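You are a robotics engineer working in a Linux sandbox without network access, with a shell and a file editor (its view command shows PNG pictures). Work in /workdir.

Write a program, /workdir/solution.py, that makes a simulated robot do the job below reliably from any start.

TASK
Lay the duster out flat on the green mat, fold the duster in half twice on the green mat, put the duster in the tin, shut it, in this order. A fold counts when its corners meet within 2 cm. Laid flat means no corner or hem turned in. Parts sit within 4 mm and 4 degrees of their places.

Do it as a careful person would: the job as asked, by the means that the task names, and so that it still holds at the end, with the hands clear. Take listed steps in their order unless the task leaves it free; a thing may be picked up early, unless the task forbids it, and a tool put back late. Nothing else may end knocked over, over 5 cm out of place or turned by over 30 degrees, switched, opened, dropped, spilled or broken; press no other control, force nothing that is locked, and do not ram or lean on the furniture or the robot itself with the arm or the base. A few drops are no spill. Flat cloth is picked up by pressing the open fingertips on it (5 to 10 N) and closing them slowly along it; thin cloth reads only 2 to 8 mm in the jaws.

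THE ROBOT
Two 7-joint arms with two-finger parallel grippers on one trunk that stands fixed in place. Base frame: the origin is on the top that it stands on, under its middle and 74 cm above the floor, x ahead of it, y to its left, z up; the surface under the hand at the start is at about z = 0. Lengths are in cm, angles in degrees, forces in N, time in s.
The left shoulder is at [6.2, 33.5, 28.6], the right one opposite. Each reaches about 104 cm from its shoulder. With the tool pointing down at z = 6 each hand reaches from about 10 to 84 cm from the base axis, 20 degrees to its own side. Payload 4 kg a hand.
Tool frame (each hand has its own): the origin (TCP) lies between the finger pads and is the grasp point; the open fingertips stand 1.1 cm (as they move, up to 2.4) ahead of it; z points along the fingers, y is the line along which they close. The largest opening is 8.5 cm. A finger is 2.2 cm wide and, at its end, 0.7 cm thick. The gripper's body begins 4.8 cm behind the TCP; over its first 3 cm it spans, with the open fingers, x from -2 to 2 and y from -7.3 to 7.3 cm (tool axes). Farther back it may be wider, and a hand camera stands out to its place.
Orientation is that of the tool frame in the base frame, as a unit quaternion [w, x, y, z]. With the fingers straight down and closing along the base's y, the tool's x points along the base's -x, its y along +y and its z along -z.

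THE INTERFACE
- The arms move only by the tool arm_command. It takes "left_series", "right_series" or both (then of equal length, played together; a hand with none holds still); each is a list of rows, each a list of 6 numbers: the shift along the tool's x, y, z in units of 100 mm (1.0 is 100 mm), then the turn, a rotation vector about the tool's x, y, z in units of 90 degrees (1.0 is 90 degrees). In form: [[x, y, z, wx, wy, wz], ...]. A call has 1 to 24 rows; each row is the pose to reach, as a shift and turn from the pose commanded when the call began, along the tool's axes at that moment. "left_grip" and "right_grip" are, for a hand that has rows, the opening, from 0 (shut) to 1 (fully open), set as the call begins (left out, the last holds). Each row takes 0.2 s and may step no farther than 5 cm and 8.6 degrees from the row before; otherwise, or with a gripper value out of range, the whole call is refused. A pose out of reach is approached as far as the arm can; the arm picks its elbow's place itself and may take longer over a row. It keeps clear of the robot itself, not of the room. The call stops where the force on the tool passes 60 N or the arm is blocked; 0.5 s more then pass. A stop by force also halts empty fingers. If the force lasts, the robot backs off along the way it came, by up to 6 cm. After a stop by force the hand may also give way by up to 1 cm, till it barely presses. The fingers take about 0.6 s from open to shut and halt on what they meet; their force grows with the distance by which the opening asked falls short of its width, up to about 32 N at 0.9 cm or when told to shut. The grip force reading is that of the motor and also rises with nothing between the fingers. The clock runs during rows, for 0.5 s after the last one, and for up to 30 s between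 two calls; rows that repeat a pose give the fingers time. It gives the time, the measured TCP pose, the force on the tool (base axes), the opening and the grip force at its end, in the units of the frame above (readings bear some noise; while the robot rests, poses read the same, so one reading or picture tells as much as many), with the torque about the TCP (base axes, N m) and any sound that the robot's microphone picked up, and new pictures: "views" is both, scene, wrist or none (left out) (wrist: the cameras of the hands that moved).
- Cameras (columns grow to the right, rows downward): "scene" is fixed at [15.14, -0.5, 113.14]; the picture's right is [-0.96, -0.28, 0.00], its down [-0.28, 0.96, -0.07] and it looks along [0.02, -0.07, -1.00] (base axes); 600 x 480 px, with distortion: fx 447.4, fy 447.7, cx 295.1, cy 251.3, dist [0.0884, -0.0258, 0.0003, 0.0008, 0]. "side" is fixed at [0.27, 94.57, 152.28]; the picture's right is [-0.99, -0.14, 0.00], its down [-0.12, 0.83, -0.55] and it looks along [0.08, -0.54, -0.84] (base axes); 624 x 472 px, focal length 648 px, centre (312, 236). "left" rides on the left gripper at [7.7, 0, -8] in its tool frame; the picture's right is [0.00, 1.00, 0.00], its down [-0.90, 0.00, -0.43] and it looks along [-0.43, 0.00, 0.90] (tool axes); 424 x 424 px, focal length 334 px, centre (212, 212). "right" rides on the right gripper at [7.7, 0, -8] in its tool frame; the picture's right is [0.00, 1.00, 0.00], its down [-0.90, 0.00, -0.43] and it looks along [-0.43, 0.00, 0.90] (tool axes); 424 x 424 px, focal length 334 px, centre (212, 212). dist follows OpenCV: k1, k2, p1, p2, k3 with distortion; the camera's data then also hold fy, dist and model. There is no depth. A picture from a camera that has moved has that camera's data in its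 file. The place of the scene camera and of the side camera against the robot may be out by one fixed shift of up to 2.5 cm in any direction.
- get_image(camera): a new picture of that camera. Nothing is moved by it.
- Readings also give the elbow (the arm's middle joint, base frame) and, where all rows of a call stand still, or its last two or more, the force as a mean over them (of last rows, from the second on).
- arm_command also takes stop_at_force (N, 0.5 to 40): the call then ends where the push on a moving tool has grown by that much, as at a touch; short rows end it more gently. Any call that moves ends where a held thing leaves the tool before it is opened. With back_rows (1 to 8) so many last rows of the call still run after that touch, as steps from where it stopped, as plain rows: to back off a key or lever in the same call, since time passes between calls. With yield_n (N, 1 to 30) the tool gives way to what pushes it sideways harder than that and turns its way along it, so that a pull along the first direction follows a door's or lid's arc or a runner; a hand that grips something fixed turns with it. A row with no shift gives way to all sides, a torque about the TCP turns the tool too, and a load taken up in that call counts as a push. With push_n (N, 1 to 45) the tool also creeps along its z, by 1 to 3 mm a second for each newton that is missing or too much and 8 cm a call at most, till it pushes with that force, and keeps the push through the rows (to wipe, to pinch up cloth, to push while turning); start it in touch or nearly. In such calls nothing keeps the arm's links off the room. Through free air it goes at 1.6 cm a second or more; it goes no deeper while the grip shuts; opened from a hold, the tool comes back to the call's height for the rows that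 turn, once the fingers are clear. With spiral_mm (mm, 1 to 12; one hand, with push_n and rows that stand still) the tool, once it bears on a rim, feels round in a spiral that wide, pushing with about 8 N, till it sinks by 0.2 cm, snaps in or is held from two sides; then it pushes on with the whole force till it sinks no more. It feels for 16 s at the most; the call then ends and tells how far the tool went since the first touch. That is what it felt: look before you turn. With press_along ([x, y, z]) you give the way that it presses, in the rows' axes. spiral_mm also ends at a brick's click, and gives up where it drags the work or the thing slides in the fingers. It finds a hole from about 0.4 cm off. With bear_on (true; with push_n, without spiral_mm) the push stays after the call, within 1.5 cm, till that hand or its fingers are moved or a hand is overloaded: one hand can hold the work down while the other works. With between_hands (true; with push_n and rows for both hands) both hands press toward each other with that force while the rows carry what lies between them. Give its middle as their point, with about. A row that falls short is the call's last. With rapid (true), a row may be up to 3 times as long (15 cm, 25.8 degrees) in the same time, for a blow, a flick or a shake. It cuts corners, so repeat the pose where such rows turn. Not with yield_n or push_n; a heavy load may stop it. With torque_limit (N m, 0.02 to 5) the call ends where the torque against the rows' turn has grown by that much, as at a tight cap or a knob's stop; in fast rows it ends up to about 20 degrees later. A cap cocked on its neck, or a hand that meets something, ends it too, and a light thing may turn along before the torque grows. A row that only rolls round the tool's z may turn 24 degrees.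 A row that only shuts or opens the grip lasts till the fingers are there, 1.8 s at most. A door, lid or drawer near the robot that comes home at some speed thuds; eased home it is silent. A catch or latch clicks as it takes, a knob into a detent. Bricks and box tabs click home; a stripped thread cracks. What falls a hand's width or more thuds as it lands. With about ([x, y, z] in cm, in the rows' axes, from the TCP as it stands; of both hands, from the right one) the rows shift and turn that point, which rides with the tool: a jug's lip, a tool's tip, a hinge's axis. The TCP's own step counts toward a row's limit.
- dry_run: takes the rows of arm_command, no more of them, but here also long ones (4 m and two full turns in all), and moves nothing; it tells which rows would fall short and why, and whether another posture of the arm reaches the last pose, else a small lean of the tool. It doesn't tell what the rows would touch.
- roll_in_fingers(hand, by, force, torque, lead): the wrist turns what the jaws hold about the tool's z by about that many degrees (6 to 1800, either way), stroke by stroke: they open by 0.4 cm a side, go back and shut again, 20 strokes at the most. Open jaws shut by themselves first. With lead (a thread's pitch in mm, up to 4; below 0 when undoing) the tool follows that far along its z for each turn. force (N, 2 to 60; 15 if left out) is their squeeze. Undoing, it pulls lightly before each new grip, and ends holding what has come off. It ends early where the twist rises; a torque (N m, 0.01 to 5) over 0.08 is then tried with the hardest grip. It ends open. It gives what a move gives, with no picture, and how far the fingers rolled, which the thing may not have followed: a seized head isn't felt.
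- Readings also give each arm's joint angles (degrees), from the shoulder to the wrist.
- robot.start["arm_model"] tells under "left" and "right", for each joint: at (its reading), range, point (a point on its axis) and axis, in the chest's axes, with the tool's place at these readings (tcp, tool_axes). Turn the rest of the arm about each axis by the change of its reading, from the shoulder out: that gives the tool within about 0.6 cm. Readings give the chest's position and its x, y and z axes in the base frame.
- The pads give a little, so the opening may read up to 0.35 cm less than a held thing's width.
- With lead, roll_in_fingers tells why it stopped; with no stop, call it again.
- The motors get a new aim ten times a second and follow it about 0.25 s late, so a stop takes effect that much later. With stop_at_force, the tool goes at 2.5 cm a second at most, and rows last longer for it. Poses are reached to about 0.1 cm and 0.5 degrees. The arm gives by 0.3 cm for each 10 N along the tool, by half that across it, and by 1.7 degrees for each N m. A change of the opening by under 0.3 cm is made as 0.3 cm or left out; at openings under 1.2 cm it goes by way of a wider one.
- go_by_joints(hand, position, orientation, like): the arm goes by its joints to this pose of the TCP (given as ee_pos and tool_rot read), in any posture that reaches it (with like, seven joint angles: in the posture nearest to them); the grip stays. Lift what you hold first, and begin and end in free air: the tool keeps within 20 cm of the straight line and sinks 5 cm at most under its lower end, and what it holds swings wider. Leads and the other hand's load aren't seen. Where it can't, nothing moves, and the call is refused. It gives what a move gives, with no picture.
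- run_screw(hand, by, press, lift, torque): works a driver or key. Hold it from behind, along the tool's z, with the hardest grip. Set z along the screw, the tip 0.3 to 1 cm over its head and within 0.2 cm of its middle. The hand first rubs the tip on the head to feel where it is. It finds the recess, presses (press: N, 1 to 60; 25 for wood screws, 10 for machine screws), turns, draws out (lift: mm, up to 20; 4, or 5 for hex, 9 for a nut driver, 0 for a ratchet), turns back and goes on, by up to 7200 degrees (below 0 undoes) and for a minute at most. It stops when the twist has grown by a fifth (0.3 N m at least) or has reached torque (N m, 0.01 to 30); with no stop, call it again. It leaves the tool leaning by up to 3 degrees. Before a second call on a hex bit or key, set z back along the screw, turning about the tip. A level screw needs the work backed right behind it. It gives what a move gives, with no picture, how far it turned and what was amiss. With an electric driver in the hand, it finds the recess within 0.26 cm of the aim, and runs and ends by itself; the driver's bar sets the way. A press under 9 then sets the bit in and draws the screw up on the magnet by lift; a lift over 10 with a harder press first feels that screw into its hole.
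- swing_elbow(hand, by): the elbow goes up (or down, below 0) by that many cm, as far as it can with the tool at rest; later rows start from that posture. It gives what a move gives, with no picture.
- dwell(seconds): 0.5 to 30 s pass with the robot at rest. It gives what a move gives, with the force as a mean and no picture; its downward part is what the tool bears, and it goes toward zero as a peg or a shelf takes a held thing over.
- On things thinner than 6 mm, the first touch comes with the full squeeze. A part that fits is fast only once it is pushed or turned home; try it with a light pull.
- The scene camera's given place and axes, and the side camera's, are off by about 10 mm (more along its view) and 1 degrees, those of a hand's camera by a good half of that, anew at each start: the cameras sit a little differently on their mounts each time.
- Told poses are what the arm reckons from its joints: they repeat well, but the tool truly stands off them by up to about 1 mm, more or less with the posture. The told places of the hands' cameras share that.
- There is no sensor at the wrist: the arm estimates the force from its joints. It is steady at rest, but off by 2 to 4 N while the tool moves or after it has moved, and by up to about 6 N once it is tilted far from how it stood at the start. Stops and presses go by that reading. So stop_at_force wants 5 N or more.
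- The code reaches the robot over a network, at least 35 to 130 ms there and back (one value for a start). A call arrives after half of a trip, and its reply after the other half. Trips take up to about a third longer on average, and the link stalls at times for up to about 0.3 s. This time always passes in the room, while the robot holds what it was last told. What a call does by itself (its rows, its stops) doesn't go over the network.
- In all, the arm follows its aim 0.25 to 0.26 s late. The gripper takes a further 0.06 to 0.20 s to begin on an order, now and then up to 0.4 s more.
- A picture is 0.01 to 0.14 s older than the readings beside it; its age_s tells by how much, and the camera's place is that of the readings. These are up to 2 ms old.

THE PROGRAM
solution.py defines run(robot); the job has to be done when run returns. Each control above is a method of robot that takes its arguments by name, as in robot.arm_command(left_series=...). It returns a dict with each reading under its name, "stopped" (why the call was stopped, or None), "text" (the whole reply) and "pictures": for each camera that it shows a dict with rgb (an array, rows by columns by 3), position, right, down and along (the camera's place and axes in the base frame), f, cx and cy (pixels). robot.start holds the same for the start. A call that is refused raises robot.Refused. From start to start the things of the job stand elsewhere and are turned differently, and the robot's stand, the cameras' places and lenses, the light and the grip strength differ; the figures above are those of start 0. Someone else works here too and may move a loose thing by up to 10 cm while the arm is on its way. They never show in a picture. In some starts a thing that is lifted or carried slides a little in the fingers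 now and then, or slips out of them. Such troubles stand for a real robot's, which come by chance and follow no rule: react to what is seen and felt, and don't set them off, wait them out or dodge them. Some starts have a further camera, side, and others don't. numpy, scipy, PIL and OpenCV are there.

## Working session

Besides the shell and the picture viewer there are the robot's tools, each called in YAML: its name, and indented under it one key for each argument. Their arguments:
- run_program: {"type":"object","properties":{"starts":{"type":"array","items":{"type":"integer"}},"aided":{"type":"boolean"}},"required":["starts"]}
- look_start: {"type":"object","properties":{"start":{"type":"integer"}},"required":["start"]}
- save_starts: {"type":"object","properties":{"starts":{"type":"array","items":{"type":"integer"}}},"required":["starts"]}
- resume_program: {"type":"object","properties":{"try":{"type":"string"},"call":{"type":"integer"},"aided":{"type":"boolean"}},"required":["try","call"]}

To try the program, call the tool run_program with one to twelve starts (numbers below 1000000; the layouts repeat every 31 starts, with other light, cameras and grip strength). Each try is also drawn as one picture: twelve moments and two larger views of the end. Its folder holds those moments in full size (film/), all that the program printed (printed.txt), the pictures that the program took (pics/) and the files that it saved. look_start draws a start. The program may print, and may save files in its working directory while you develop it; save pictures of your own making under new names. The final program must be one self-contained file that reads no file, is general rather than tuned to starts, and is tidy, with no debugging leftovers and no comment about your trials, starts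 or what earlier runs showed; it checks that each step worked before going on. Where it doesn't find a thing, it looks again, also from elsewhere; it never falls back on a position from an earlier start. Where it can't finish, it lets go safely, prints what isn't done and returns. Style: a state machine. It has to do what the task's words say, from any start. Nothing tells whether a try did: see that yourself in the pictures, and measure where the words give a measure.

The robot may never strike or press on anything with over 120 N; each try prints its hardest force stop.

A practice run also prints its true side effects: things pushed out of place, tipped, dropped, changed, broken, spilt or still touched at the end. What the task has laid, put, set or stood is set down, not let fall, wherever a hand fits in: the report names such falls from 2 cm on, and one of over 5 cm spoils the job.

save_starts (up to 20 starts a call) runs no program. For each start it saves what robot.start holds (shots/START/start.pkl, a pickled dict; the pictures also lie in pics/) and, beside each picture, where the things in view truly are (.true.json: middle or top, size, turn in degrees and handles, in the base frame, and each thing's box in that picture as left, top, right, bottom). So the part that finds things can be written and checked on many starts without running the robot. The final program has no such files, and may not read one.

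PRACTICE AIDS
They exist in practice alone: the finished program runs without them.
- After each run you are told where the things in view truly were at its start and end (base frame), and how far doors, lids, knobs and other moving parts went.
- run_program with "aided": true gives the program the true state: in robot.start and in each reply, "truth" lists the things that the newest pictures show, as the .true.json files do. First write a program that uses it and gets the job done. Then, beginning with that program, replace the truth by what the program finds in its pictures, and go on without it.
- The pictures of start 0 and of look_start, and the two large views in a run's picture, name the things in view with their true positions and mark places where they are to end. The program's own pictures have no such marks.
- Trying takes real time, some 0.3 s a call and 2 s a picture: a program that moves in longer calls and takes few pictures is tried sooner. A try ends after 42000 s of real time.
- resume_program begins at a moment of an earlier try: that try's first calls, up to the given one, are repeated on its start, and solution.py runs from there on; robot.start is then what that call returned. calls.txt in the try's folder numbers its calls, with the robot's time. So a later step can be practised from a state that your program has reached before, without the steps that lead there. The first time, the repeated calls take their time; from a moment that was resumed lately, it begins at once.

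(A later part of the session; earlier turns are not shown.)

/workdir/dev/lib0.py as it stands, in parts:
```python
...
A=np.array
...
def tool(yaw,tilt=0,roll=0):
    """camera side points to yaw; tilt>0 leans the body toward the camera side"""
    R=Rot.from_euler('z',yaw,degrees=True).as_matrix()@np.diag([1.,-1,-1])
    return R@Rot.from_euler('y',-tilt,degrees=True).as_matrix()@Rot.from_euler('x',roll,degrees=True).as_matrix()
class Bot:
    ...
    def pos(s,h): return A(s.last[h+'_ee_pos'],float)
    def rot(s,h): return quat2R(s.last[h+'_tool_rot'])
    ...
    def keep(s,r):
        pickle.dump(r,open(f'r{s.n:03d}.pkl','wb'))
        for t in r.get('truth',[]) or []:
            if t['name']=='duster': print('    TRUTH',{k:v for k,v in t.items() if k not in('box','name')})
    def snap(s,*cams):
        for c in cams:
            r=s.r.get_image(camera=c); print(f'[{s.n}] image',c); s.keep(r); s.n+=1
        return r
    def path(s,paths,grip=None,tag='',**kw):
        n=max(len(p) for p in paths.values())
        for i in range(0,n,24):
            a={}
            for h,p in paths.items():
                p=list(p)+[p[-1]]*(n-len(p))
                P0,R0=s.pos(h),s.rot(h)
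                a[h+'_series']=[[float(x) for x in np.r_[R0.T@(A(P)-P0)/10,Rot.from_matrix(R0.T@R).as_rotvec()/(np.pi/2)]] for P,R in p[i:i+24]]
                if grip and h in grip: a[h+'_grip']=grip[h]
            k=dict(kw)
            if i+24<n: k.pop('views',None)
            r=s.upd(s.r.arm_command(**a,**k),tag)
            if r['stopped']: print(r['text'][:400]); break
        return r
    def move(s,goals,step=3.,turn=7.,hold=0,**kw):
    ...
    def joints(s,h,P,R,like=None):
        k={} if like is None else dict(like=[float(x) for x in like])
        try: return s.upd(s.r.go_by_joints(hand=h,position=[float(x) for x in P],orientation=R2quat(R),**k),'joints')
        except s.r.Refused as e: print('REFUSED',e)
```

run_program:
  starts: [3]
  aided: true

```text
start 3: the program ran to its end; ended at 8 s after 6 calls; force stops 0; side effects: none; picture: runs/003_start3/film.png
truly, at the start (base frame, cm): duster middle [9.8, -16.3, 1.7], its own corners [[6.0, -12.4, 0.1], [7.4, -27.2, 0.3], [13.6, -26.5, 0.1], [16.1, -3.4, 0.2]], 40% lying open; green mat top [15.0, 17.0, 0.2], turned -90.0 degrees; tin top [40.0, -9.5, 0.4], turned 107.0 degrees; tin middle [40.0, -9.5, 2.5], turned 107.0 degrees; tin lid middle [31.8, -34.5, 1.8], turned 77.0 degrees
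truly, at the end (base frame, cm): duster middle [9.8, -16.3, 1.7], its own corners [[6.0, -12.4, 0.1], [7.4, -27.2, 0.3], [13.6, -26.5, 0.1], [16.1, -3.4, 0.2]], 40% lying open; green mat top [15.0, 17.0, 0.2], turned -90.0 degrees; tin top [40.0, -9.5, 0.4], turned 107.0 degrees; tin middle [40.0, -9.5, 2.5], turned 107.0 degrees; tin lid middle [31.8, -34.5, 1.8], turned 77.0 degrees
19.93, -12.07, 24.95] F [0.7, -0.4, 1.0] w 8.52 0.0 q [63.2, 25.9, -14.6, 84.9, 6.8, 70.2, 101.4]
    r [49.66, -45.44, 33.03] F [0.3, 0.1, 0.1] w 8.52 0.0 q [23.1, 28.1, 64.6, 79.4, -25.2, 87.8, -140.4]
    TRUTH {'centre': [9.8, -16.3, 1.7], 'corners': [[19.9, -18.6, 1.9], [16.1, -3.4, 0.2], [0.8, -13.1, 0.1], [7.4, -27.2, 0.3]], 'top_z': 5.2, 'own_corners': [[6.0, -12.4, 0.1], [7.4, -27.2, 0.3], [13.6, -26.5, 0.1], [16.1, -3.4, 0.2]], 'lies_open': 0.4}
time: 4.3
left_ee_pos: [19.93, -12.07, 24.95]
left_tool_rot: [0.001, 0.001, 1.0, 0.001]
left_wrist_force: [0.7, -0.4, 1.0]
left_wrist_torque: [-0.09, 0.13, -0.1]
left_grip_width: 8.52
left_finger_force: 0.0
left_joint angles: [63.2, 25.9, -14.6, 84.9, 6.8, 70.2, 101.4]
left_elbow: [14.72, 16.99, 66.51]
right_ee_pos: [49.66, -45.44, 33.03]
right_tool_rot: [0.001, 0.0, 1.0, -0.001]
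right_wrist_force: [0.3, 0.1, 0.1]
right_wrist_torque: [-0.03, 0.03, -0.01]
right_grip_width: 8.52
right_finger_force: 0.0
right_joint angles: [23.1, 28.1, 64.6, 79.4, -25.2, 87.8, -140.4]
right_elbow: [25.01, -25.89, 65.42]
left joints allow a turn about the tool's z of: [120.0, -320.0]
chest position: [-0.01, -0.01, 28.59]
chest axes: [[1.0, 0.0, 0.0], [0.0, 1.0, 0.0], [0.0, 0.0, 1.0]]
[2]  t=5.7 real=17 stop=None
    l [22.06, -11.97, 22.04] F [-0.7, -1.9, 1.3] w 8.52 0.1 q [50.7, 33.2, -18.3, 81.1, -4.2, 73.1, 115.0]
    r [49.67, -45.43, 33.04] F [0.3, 0.1, 0.0] w 8.52 0.0 q [23.1, 28.1, 64.6, 79.4, -25.2, 87.8, -140.4]
    TRUTH {'centre': [9.8, -16.3, 1.7], 'corners': [[19.9, -18.6, 1.9], [16.1, -3.4, 0.2], [0.8, -13.1, 0.1], [7.4, -27.2, 0.3]], 'top_z': 5.2, 'own_corners': [[6.0, -12.4, 0.1], [7.4, -27.2, 0.3], [13.6, -26.5, 0.1], [16.1, -3.4, 0.2]], 'lies_open': 0.4}
[3]  t=8.1 real=24 stop=None
    l [21.95, -12.0, 22.01] F [0.5, -0.6, 3.7] w 8.52 0.0 q [54.1, 41.1, -28.7, 69.8, 13.4, 87.6, 158.7]
    r [49.67, -45.43, 33.03] F [0.2, 0.1, -0.1] w 8.52 0.0 q [23.1, 28.1, 64.6, 79.4, -25.2, 87.8, -140.4]
    TRUTH {'centre': [9.8, -16.3, 1.7], 'corners': [[19.9, -18.6, 1.9], [16.1, -3.4, 0.2], [0.8, -13.1, 0.1], [7.4, -27.2, 0.3]], 'top_z': 5.2, 'own_corners': [[6.0, -12.4, 0.1], [7.4, -27.2, 0.3], [13.6, -26.5, 0.1], [16.1, -3.4, 0.2]], 'lies_open': 0.4}
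[4] image side
    TRUTH {'centre': [9.8, -16.3, 1.7], 'corners': [[19.9, -18.6, 1.9], [16.1, -3.4, 0.2], [0.8, -13.1, 0.1], [7.4, -27.2, 0.3]], 'top_z': 5.2, 'own_corners': [[6.0, -12.4, 0.1], [7.4, -27.2, 0.3], [13.6, -26.5, 0.1], [16.1, -3.4, 0.2]], 'lies_open': 0.4}
```

```bash
cd /workdir; ls -R runs/003_start3 | head -60; head -c 1800 runs/003_start3/printed.txt; cat runs/003_start3/calls.txt | cut -c1-200
```

```text
runs/003_start3:
calls.txt
film
film.png
pics
printed.txt
r001.pkl
r002.pkl
r003.pkl
r004.pkl
solution.py

runs/003_start3/film:
00_0s.png
01_0s.png
02_0s.png
03_4s.png
04_4s.png
05_4s.png
06_4s.png
07_4s.png
08_4s.png
09_8s.png
10_8s.png
11_8s.png

runs/003_start3/pics:
000_left.json
000_left.png
000_right.json
000_right.png
000_scene.json
000_scene.png
000_side.json
000_side.png
003_left.json
003_left.png
003_scene.json
003_scene.png
004_left.json
004_left.png
005_left.json
005_left.png
006_side.json
006_side.png
/workdir/runs/003_start3 ['.link', 'solution.py', 'printed.txt', 'pics'] True
[{'name': 'duster', 'centre': [9.8, -16.3, 1.7], 'corners': [[19.9, -18.6, 1.9], [16.1, -3.4, 0.2], [0.8, -13.1, 0.1], [7.4, -27.2, 0.3]], 'top_z': 5.2, 'own_corners': [[6.0, -12.4, 0.1], [7.4, -27.2, 0.3], [13.6, -26.5, 0.1], [16.1, -3.4, 0.2]], 'lies_open': 0.4}, {'name': 'green mat', 'top': [15.0, 17.0, 0.2], 'size': [37.6, 36.6], 'yaw': -90.0}, {'name': 'tin', 'top': [40.0, -9.5, 0.4], 'size': [17.6, 17.6], 'yaw': 107.0}, {'name': 'tin', 'centre': [40.0, -9.5, 2.5], 'size': [18.6, 18.6, 5.0], 'yaw': 107.0, 'tilt': 0, 'foot_top_z': [0.0, 5.0]}, {'name': 'tin lid', 'centre': [31.8, -34.5, 1.8], 'size': [18.8, 18.8, 3.5], 'yaw': 77.0, 'tilt': 0, 'foot_top_z': [0.0, 3.5]}]
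[0]  t=1.6 real=4 stop=None
    l [35.02, 10.07, 30.0] F [0.5, -1.4, 0.9] w 8.52 0.0 q [32.5, 9.6, -6.5, 97.4, 1.1, 73.0, 140.7]
    r [49.67, -45.43, 33.02] F [0.2, 0.0, 0.1] w 8.52 0.1 q [23.1, 28.1, 64.6, 79.4, -25.2, 87.8, -140.4]
{'stopped': None, 'text': 'every row is in reach', 'every row is in reach': '', 'truth': [{'name': 'duster', 'centre': [9.8, -16.3, 1.7], 'corners': [[19.9, -18.6, 1.9], [16.1, -3.4, 0.2], [0.8, -13.1, 0.1], [7.4, -27.2, 0.3]], 'top_z': 5.2, 'own_corners': [[6.0, -12.4, 0.1], [7.4, -27.2, 0.3], [13.6, -26.5, 0.1], [16.1, -3.4, 0.2]], 'lies_open': 0.4}, {'name': 'green mat', 'top': [15.0, 17.0, 0.2], 'size': [37.6, 36.6], 'yaw': -90.0}, {'name': 'tin', 'top': [40.0, -9.5, 0.4], 'size': [17.6, 17.6], 'yaw': 107.0}, {'name': 'tin', 'centre': [40.0, -9.5, 2.5], 'size': [18.6, 18.6, 5.0], 'yaw': 107.0, 'tilt': 0, 'foot_top_z': [0.0, 5.0]}, {'name': 'tin lid', 'centre': [31.8, -34.5, 1.8], 'size': [18.8, 18.8, 3.5], 'yaw': 77.0, 'tilt': 0, 'foot_top_z': [0.0, 3.5]}], 'pictures': {}}
[1]  t=4.3 real=11 1.6 s arm_command
2 1.7 s dry_run
3 4.3 s arm_command
4 5.7 s arm_command
5 8.1 s arm_command
6 8.2 s get_image
```

```bash
cd /workdir; cat > mon.py <<'EOF'
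import sys,cv2,numpy as np,glob,os
# usage: mon.py cols height files...
cols=int(sys.argv[1]);H=int(sys.argv[2]);fs=sys.argv[3:]
ims=[]
for f in fs:
    im=cv2.imread(f);im=cv2.resize(im,(int(im.shape[1]*H/im.shape[0]),H),interpolation=cv2.INTER_AREA if H<im.shape[0] else cv2.INTER_CUBIC)
    cv2.putText(im,os.path.basename(f)[:-4],(3,14),0,.5,(0,0,255),1);ims.append(im)
rows=[np.hstack(ims[i:i+cols]) for i in range(0,len(ims),cols)]
W=max(r.shape[1] for r in rows)
cv2.imwrite('/workdir/m.png',np.vstack([np.pad(r,((0,0),(0,W-r.shape[1]),(0,0))) for r in rows]))
EOF
cd runs/003_start3/pics; python3 /workdir/mon.py 3 424 003_left.png 004_left.png 005_left.png 003_scene.png 006_side.png
```

```text
(no output)
```

View /workdir/m.png

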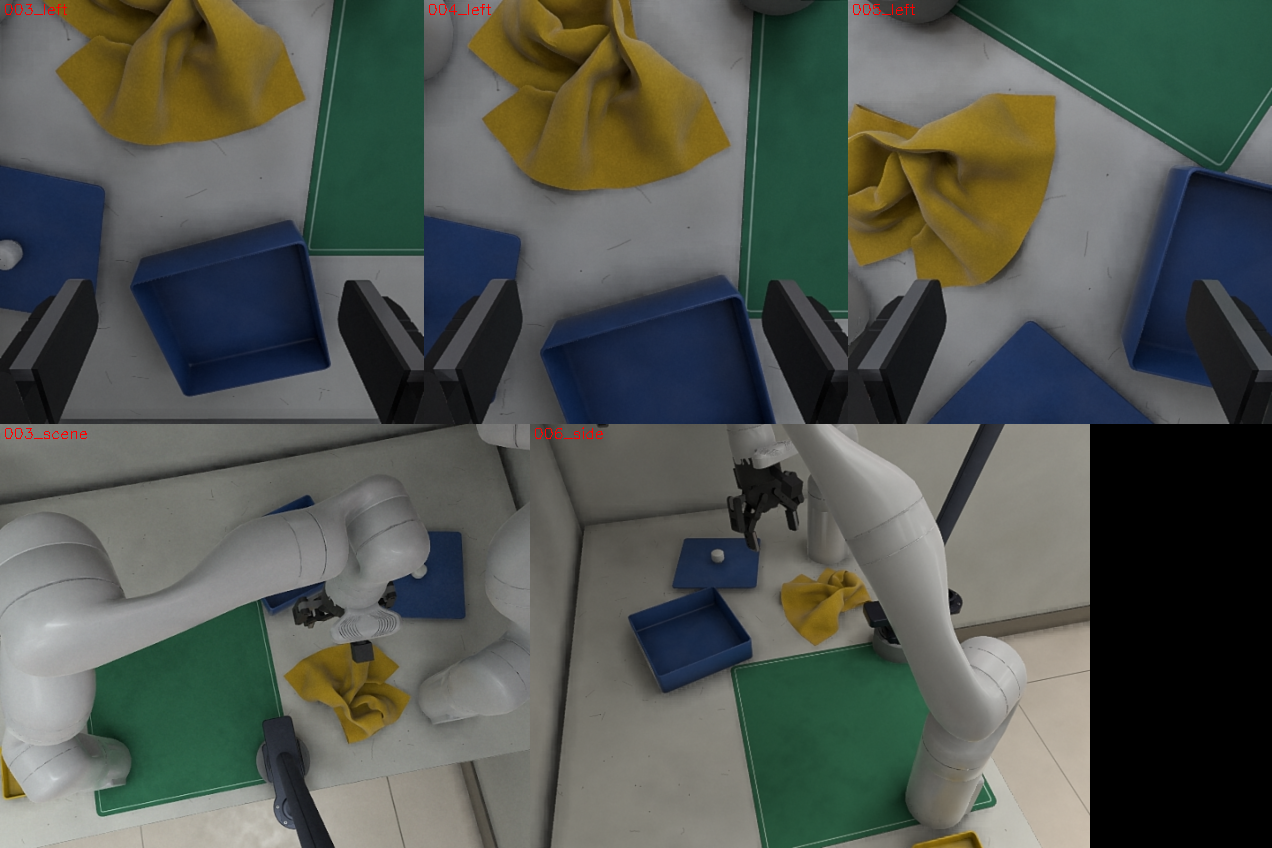

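```bash
cd /workdir; cat >> dev/lib0.py <<'EOF'
    def duster(s):
        for t in s.last.get('truth',[]):
            if t['name']=='duster': return t
    def pinch(s,h,xy,R,op=0.4,z0=0.,push=7,views='wrist'):
        tipd=2.3
        T=A([xy[0],xy[1],z0])-R[:,2]*tipd
        s.move({h:(T+[0,0,6],R)},grip={h:op},tag='above')
        s.move({h:(T+[0,0,1.0],R)},tag='near',views=views)
        s.move({h:(T+[0,0,-0.8],R)},step=0.3,stop_at_force=5,tag='touch')
        s.path({h:[(s.pos(h),s.rot(h))]*3},push_n=push,tag='press')
        s.path({h:[(s.pos(h),s.rot(h))]*6},grip={h:0},push_n=push,tag='shut',views=views)
EOF
cat > dev/e1.py <<'EOF'
def run(robot):
    b=Bot(robot)
    b.move({'left':([20,-6,20],tool(-90+360))})
    b.pinch('left',[15.6,-5.9],tool(270))
    b.move({'left':([16,-6,8],None)},views='wrist',tag='lift')
    b.snap('side')
    b.move({'left':([22,0,45],None)},views='both',tag='lift')
    b.snap('side')
    b.move({'left':([30,15,45],None)},views='both',tag='lift')
    b.snap('side')
EOF
cat dev/lib0.py dev/e1.py > solution.py
```

```text
(no output)
```

run_program:
  starts: [3]
  aided: true

```text
start 3: the program ran to its end; ended at 19 s after 12 calls; force stops 0; side effects: pc cloth is still touched; picture: runs/004_start3/film.png
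truly, at the start (base frame, cm): duster middle [9.8, -16.3, 1.7], its own corners [[6.0, -12.4, 0.1], [7.4, -27.2, 0.3], [13.6, -26.5, 0.1], [16.1, -3.4, 0.2]], 40% lying open; green mat top [15.0, 17.0, 0.2], turned -90.0 degrees; tin top [40.0, -9.5, 0.4], turned 107.0 degrees; tin middle [40.0, -9.5, 2.5], turned 107.0 degrees; tin lid middle [31.8, -34.5, 1.8], turned 77.0 degrees
truly, at the end (base frame, cm): duster middle [30.6, 15.2, 24.5], its own corners [[33.3, 16.1, 17.9], [30.6, 11.5, 6.9], [28.3, 20.3, 18.6], [30.5, 17.7, 42.6]], 16% lying open; green mat top [15.0, 17.0, 0.2], turned -90.0 degrees; tin top [40.0, -9.5, 0.4], turned 107.0 degrees; tin middle [40.0, -9.5, 2.5], turned 107.0 degrees; tin lid middle [31.8, -34.5, 1.8], turned 77.0 degrees
-13.1, 0.1], [7.4, -27.2, 0.3]], 'top_z': 5.0, 'own_corners': [[6.1, -12.3, 0.1], [7.4, -27.2, 0.3], [14.1, -26.4, 0.1], [16.2, -3.3, 0.3]], 'lies_open': 0.39}
[6] lift t=14.0 real=87 stop=None
    l [15.94, -5.87, 7.71] F [0.8, -0.8, 1.1] w 0.2 33.0 q [77.6, 31.6, 3.4, 113.4, -3.7, 35.1, 18.0]
    r [49.67, -45.43, 33.03] F [0.4, 0.2, 0.0] w 8.52 0.1 q [23.1, 28.1, 64.6, 79.4, -25.2, 87.8, -140.4]
    TRUTH {'centre': [10.0, -15.8, 1.9], 'corners': [[19.7, -19.1, 0.3], [16.5, -3.2, 5.4], [0.9, -13.0, 0.1], [7.4, -27.2, 0.3]], 'top_z': 5.8, 'own_corners': [[6.3, -12.2, 0.1], [7.4, -27.2, 0.3], [15.2, -26.0, 0.4], [16.5, -3.2, 5.4]], 'lies_open': 0.39}
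[7] image side
    TRUTH {'centre': [10.0, -15.8, 1.9], 'corners': [[19.7, -19.1, 0.3], [16.5, -3.2, 5.4], [0.9, -13.0, 0.1], [7.4, -27.2, 0.3]], 'top_z': 5.8, 'own_corners': [[6.3, -12.2, 0.1], [7.4, -27.2, 0.3], [15.2, -26.0, 0.4], [16.5, -3.2, 5.4]], 'lies_open': 0.39}
[8] lift t=17.3 real=119 stop=None
    l [21.88, -0.06, 45.09] F [-1.0, -0.9, 1.2] w 0.2 33.1 q [70.9, 7.7, 8.9, 71.8, -1.7, 100.6, 27.3]
    r [49.67, -45.43, 33.03] F [0.3, 0.3, -0.2] w 8.52 0.1 q [23.1, 28.1, 64.6, 79.4, -25.2, 87.8, -140.4]
    TRUTH {'centre': [21.5, -1.0, 24.7], 'corners': [[28.7, -3.0, 14.4], [26.6, 2.6, 17.0], [14.3, 1.5, 16.9], [16.4, -5.8, 12.1]], 'top_z': 43.2, 'own_corners': [[24.1, 0.6, 17.8], [21.1, -5.7, 7.4], [17.8, 3.0, 18.8], [22.4, 2.6, 42.8]], 'lies_open': 0.16}
[9] image side
    TRUTH {'centre': [21.8, -0.9, 24.7], 'corners': [[29.0, -3.6, 14.5], [26.9, 3.0, 17.5], [15.6, 3.3, 17.3], [16.5, -5.0, 12.0]], 'top_z': 43.2, 'own_corners': [[24.5, 1.1, 17.9], [21.3, -5.7, 7.3], [19.2, 4.0, 18.7], [22.5, 2.6, 42.8]], 'lies_open': 0.16}
[10] lift t=19.2 real=135 stop=None
    l [30.04, 15.04, 44.93] F [0.9, -0.2, 1.8] w 0.2 32.9 q [55.4, -1.7, 18.5, 82.1, 0.3, 99.8, 52.8]
    r [49.67, -45.43, 33.03] F [0.2, 0.4, -0.1] w 8.52 0.0 q [23.1, 28.1, 64.6, 79.4, -25.2, 87.8, -140.4]
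    TRUTH {'centre': [30.3, 15.2, 24.6], 'corners': [[36.0, 12.9, 13.2], [35.7, 20.6, 18.0], [25.2, 19.6, 17.1], [25.6, 10.2, 11.0]], 'top_z': 43.0, 'own_corners': [[34.0, 18.2, 18.1], [29.4, 10.1, 7.1], [28.0, 21.9, 19.1], [30.6, 17.7, 42.6]], 'lies_open': 0.17}
[11] image side
    TRUTH {'centre': [30.6, 15.3, 24.5], 'corners': [[37.7, 13.7, 14.3], [36.2, 20.5, 18.1], [24.3, 18.8, 16.6], [25.5, 11.5, 11.5]], 'top_z': 43.0, 'own_corners': [[33.6, 16.6, 18.0], [30.3, 11.3, 6.9], [28.4, 21.0, 18.8], [30.5, 17.7, 42.6]], 'lies_open': 0.16}
```

```bash
cd /workdir; grep -v -e TRUTH -e '^    r' runs/004_start3/printed.txt | head -30 | cut -c1-150; cd runs/004_start3/pics; ls *.png | tr '\n' ' '; python3 /workdir/mon.py 4 380 $(ls *.png | grep -v '^000' | grep -v scene)
```

```text
[0]  t=3.2 real=7 stop=None
    l [19.97, -5.93, 19.95] F [0.9, 0.7, 0.8] w 8.52 0.1 q [75.7, 20.7, 7.6, 102.2, -3.3, 57.4, 23.0]
[1] above t=4.8 real=11 stop=None
    l [15.64, -5.89, 8.28] F [-0.6, 1.9, 2.2] w 3.4 0.0 q [79.9, 30.9, 5.1, 113.2, -3.7, 36.2, 17.7]
[2] near t=5.8 real=16 stop=None
    l [15.6, -6.0, 3.33] F [1.8, -0.3, 0.5] w 3.4 0.1 q [78.1, 37.2, 3.3, 115.2, -4.9, 27.7, 18.6]
[3] touch t=7.5 real=28 stop=stopped in row 6 (left hand): the force on the tool changed by as much as was asked; the commanded pose now lies on the r
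    l [15.6, -5.92, 2.52] F [0.4, 0.0, 2.8] w 3.4 0.2 q [77.9, 38.2, 3.0, 115.5, -4.9, 26.3, 18.7]
time: 7.5
left_ee_pos: [15.6, -5.92, 2.52]
left_tool_rot: [0.002, 0.708, -0.706, 0.0]
left_wrist_force: [0.4, 0.0, 2.8]
left_wrist_torque: [-0.06, 0.16, -0.05]
left_grip_width: 3.4
left_finger_force: 0.2
left_joint angles: [77.9, 38.2, 3.0, 115.5, -4.9, 26.3, 18.7]
left_elbow: [12.0, 7.59, 61.6]
right_ee_pos: [49.67, -45.43, 33.03]
right_tool_rot: [0.001, 0.0, 1.0, -0.001]
right_wrist_force: [0.2,
[4] press t=8.8 real=37 stop=None
    l [15.6, -5.93, 2.49] F [0.7, 0.5, 6.6] w 3.4 0.2 q [77.9, 38.2, 3.0, 115.5, -4.8, 26.2, 18.6]
[5] shut t=13.0 real=76 stop=None
    l [15.63, -6.03, 2.64] F [-0.6, -0.9, 7.2] w 0.2 33.1 q [77.6, 38.1, 2.8, 115.2, -4.9, 26.7, 18.7]
[6] lift t=14.0 real=87 stop=None
    l [15.94, -5.87, 7.71] F [0.8, -0.8, 1.1] w 0.2 33.0 q [77.6, 31.6, 3.4, 113.4, -3.7, 35.1, 18.0]
[7] image side
[8] lift t=17.3 real=119 stop=None
    l [21.88, -0.06, 45.09] F [-1.0, -0.9, 1.2] w 0.2 33.1 q [70.9, 7.7, 8.9, 71.8, -1.7, 100.6, 27.3]
[9] image side
000_left.png 000_right.png 000_scene.png 000_side.png 003_left.png 007_left.png 009_left.png 010_side.png 011_left.png 011_scene.png 012_side.png 013_left.png 013_scene.png 014_side.png 
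```

View /workdir/m.png

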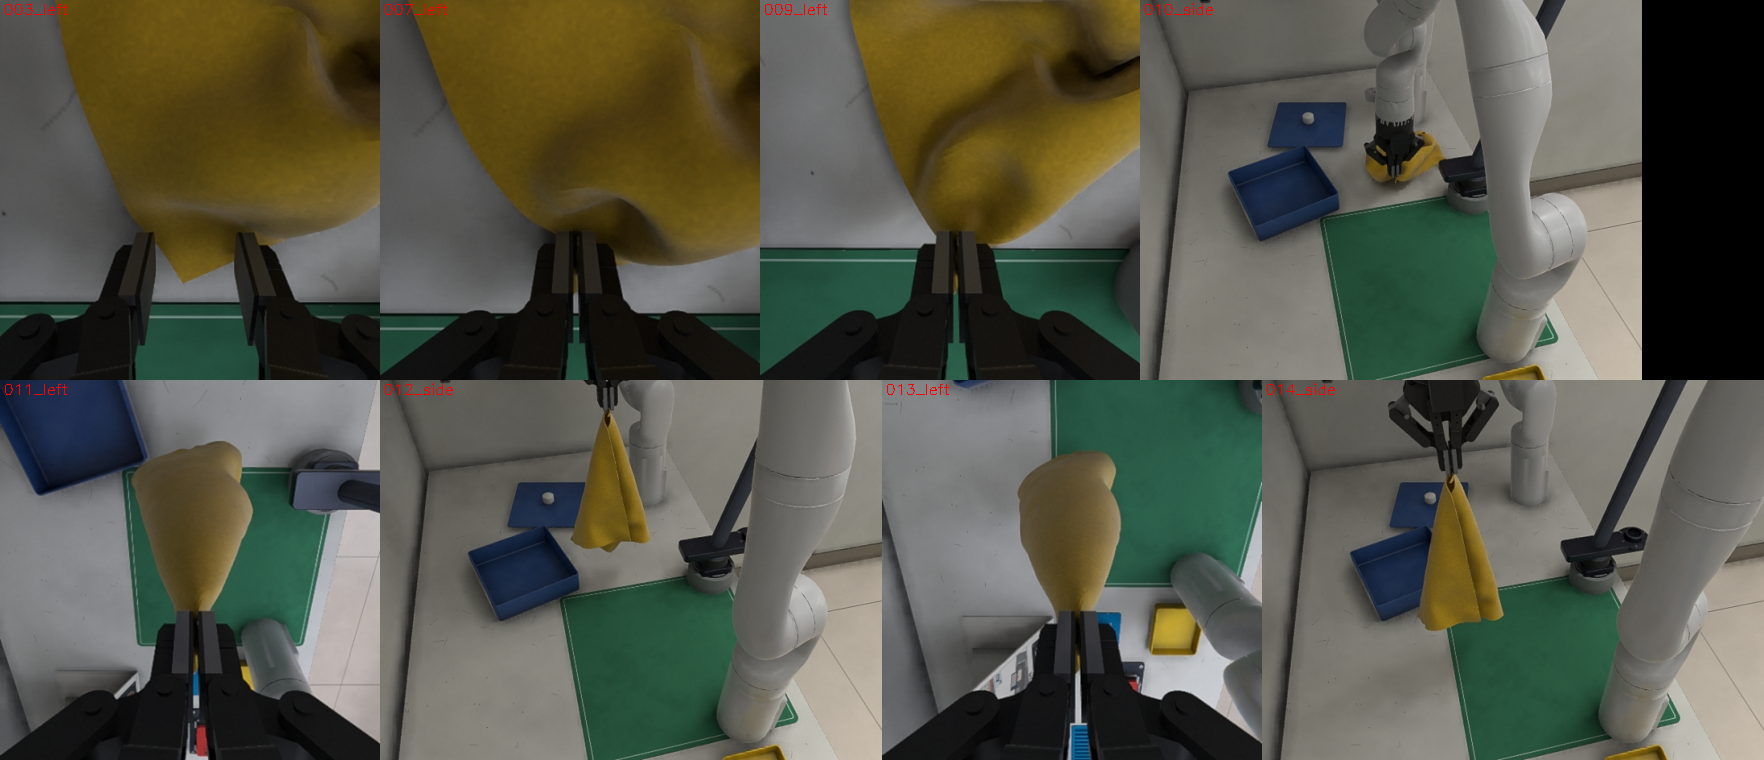

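```bash
cd /workdir; cat >> dev/lib0.py <<'EOF'

BASE={'left':A([6.,33]),'right':A([6.,-33])}
TIP=2.4
def U(a): return A([np.cos(np.radians(a)),np.sin(np.radians(a))])
def az(v): return np.degrees(np.arctan2(v[1],v[0]))
def near(a,b): return b+(a-b+180)%360-180
def S(x,y,z,yaw,lean=0,to=0): return np.r_[x,y,z,yaw,lean*U(to)]
def s2pose(s):
    R=Rot.from_rotvec(np.radians([-s[5],s[4],0])).as_matrix()@tool(s[3])
    return s[:3]-TIP*R[:,2],R
class Bot2(Bot):
    def st(s,h):
        R=s.rot(h);P=s.pos(h);up=-R[:,2]
        l=np.degrees(np.arccos(np.clip(up[2],-1,1)))*U(az(up))
        R0=Rot.from_rotvec(np.radians([-l[1],l[0],0])).as_matrix().T@R
        phi=az((P+31*up)[:2]-BASE[h])
        return np.r_[P+TIP*R[:,2],near(az(R0[:,0]),phi-s.last[h+'_joint angles'][6]),l]
    def plan(s,goals,step=3.,turn=7.5,hold=0):
        W={}
        for h,g in goals.items():
            g=np.atleast_2d(g).astype(float).copy(); cur=s.st(h)
            for i,w in enumerate(g):
                P,R=s2pose(w)
                w[3]=near(w[3],az((P-31*R[:,2])[:2]-BASE[h])) if i==0 else near(w[3],g[i-1][3])
            W[h]=np.vstack([cur,g])
        m=max(len(w) for w in W.values()); ps={h:[] for h in W}
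        for h in W: W[h]=np.vstack([W[h]]+[W[h][-1]]*(m-len(W[h])))
        for i in range(m-1):
            n=1
            for h,w in W.items():
                d=w[i+1]-w[i]; n=max(n,int(np.ceil(np.linalg.norm(d[:3])/step)),int(np.ceil(np.linalg.norm(d[3:])/turn)))
            for h,w in W.items(): ps[h]+=[s2pose(w[i]+(w[i+1]-w[i])*k/n) for k in range(1,n+1)]
        for h in ps: ps[h]+=[ps[h][-1]]*hold
        return ps
    def go(s,goals,step=3.,turn=7.5,hold=0,**kw):
        return s.path(s.plan(goals,step,turn,hold),**kw)
    def dry(s,goals):
        ps=s.plan(goals,12,40);a={}
        for h,p in ps.items():
            P0,R0=s.pos(h),s.rot(h)
            a[h+'_series']=[[float(x) for x in np.r_[R0.T@(A(P)-P0)/10,Rot.from_matrix(R0.T@R).as_rotvec()/(np.pi/2)]] for P,R in p]
        try: print('DRY',{h:np.round(np.atleast_2d(g)[-1]).tolist() for h,g in goals.items()},len(p),s.r.dry_run(**a)['text'])
        except s.r.Refused as e: print('REFUSED',e)
    def pinch2(s,goals,op=0.4,push=7,views='none'):
        dz=lambda z:{h:g+[0,0,z,0,0,0] for h,g in goals.items()}
        s.go({h:[dz(7)[h],dz(1)[h]] for h in goals},grip={h:op for h in goals},tag='near',views=views)
        s.path({h:[(s.pos(h),s.rot(h))]*3 for h in goals},push_n=push,tag='press')
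        s.path({h:[(s.pos(h),s.rot(h))]*2 for h in goals},grip={h:0 for h in goals},push_n=push,tag='shut',views=views)
EOF
sed -i "s/if r\['stopped'\]: print(r\['text'\]\[:400\]); break/if r['stopped']: break/; s/if k not in('box','name')/if k not in('box','name','corners')/" dev/lib0.py
cat > dev/e1.py <<'EOF'
def run(robot):
    b=Bot2(robot)
    c=A(b.duster()['own_corners']); cen=A(b.duster()['centre'])
    b.joints('right',[38,-30,30],tool(90),like=[0,10,0,100,0,70,-90])
    b.go({'left':S(22,-2,20,270)})
    for g in [S(3,0,0,270),S(10,0,0,270),S(12,0,0,270),S(14,0,0,0),S(12,0,0,0,20,0),S(10,0,0,0,30,0),S(12,-26,0,90),S(8,-24,0,90,25,70),S(4,-24,0,90,25,70),S(17,31,0,0,35,0),S(0,18,0,270,25,270)]:
        b.dry({'left':[g+[0,0,20,0,0,0],g]})
    d=cen[:2]-c[3,:2]; d/=np.linalg.norm(d); p=c[3,:2]+2.3*d
    b.pinch2({'left':S(p[0],p[1],0,az(d),15,30)})
    b.go({'left':[S(p[0]+2,p[1]+2,4,az(d),10,30),S(22,5,5,az(d)),S(30,18,5,az(d))]},views='both')
    b.go({'right':S(22,-12,20,90)},views='wrist')
    b.snap('side')
EOF
cat dev/lib0.py dev/e1.py > solution.py
```

```text
(no output)
```

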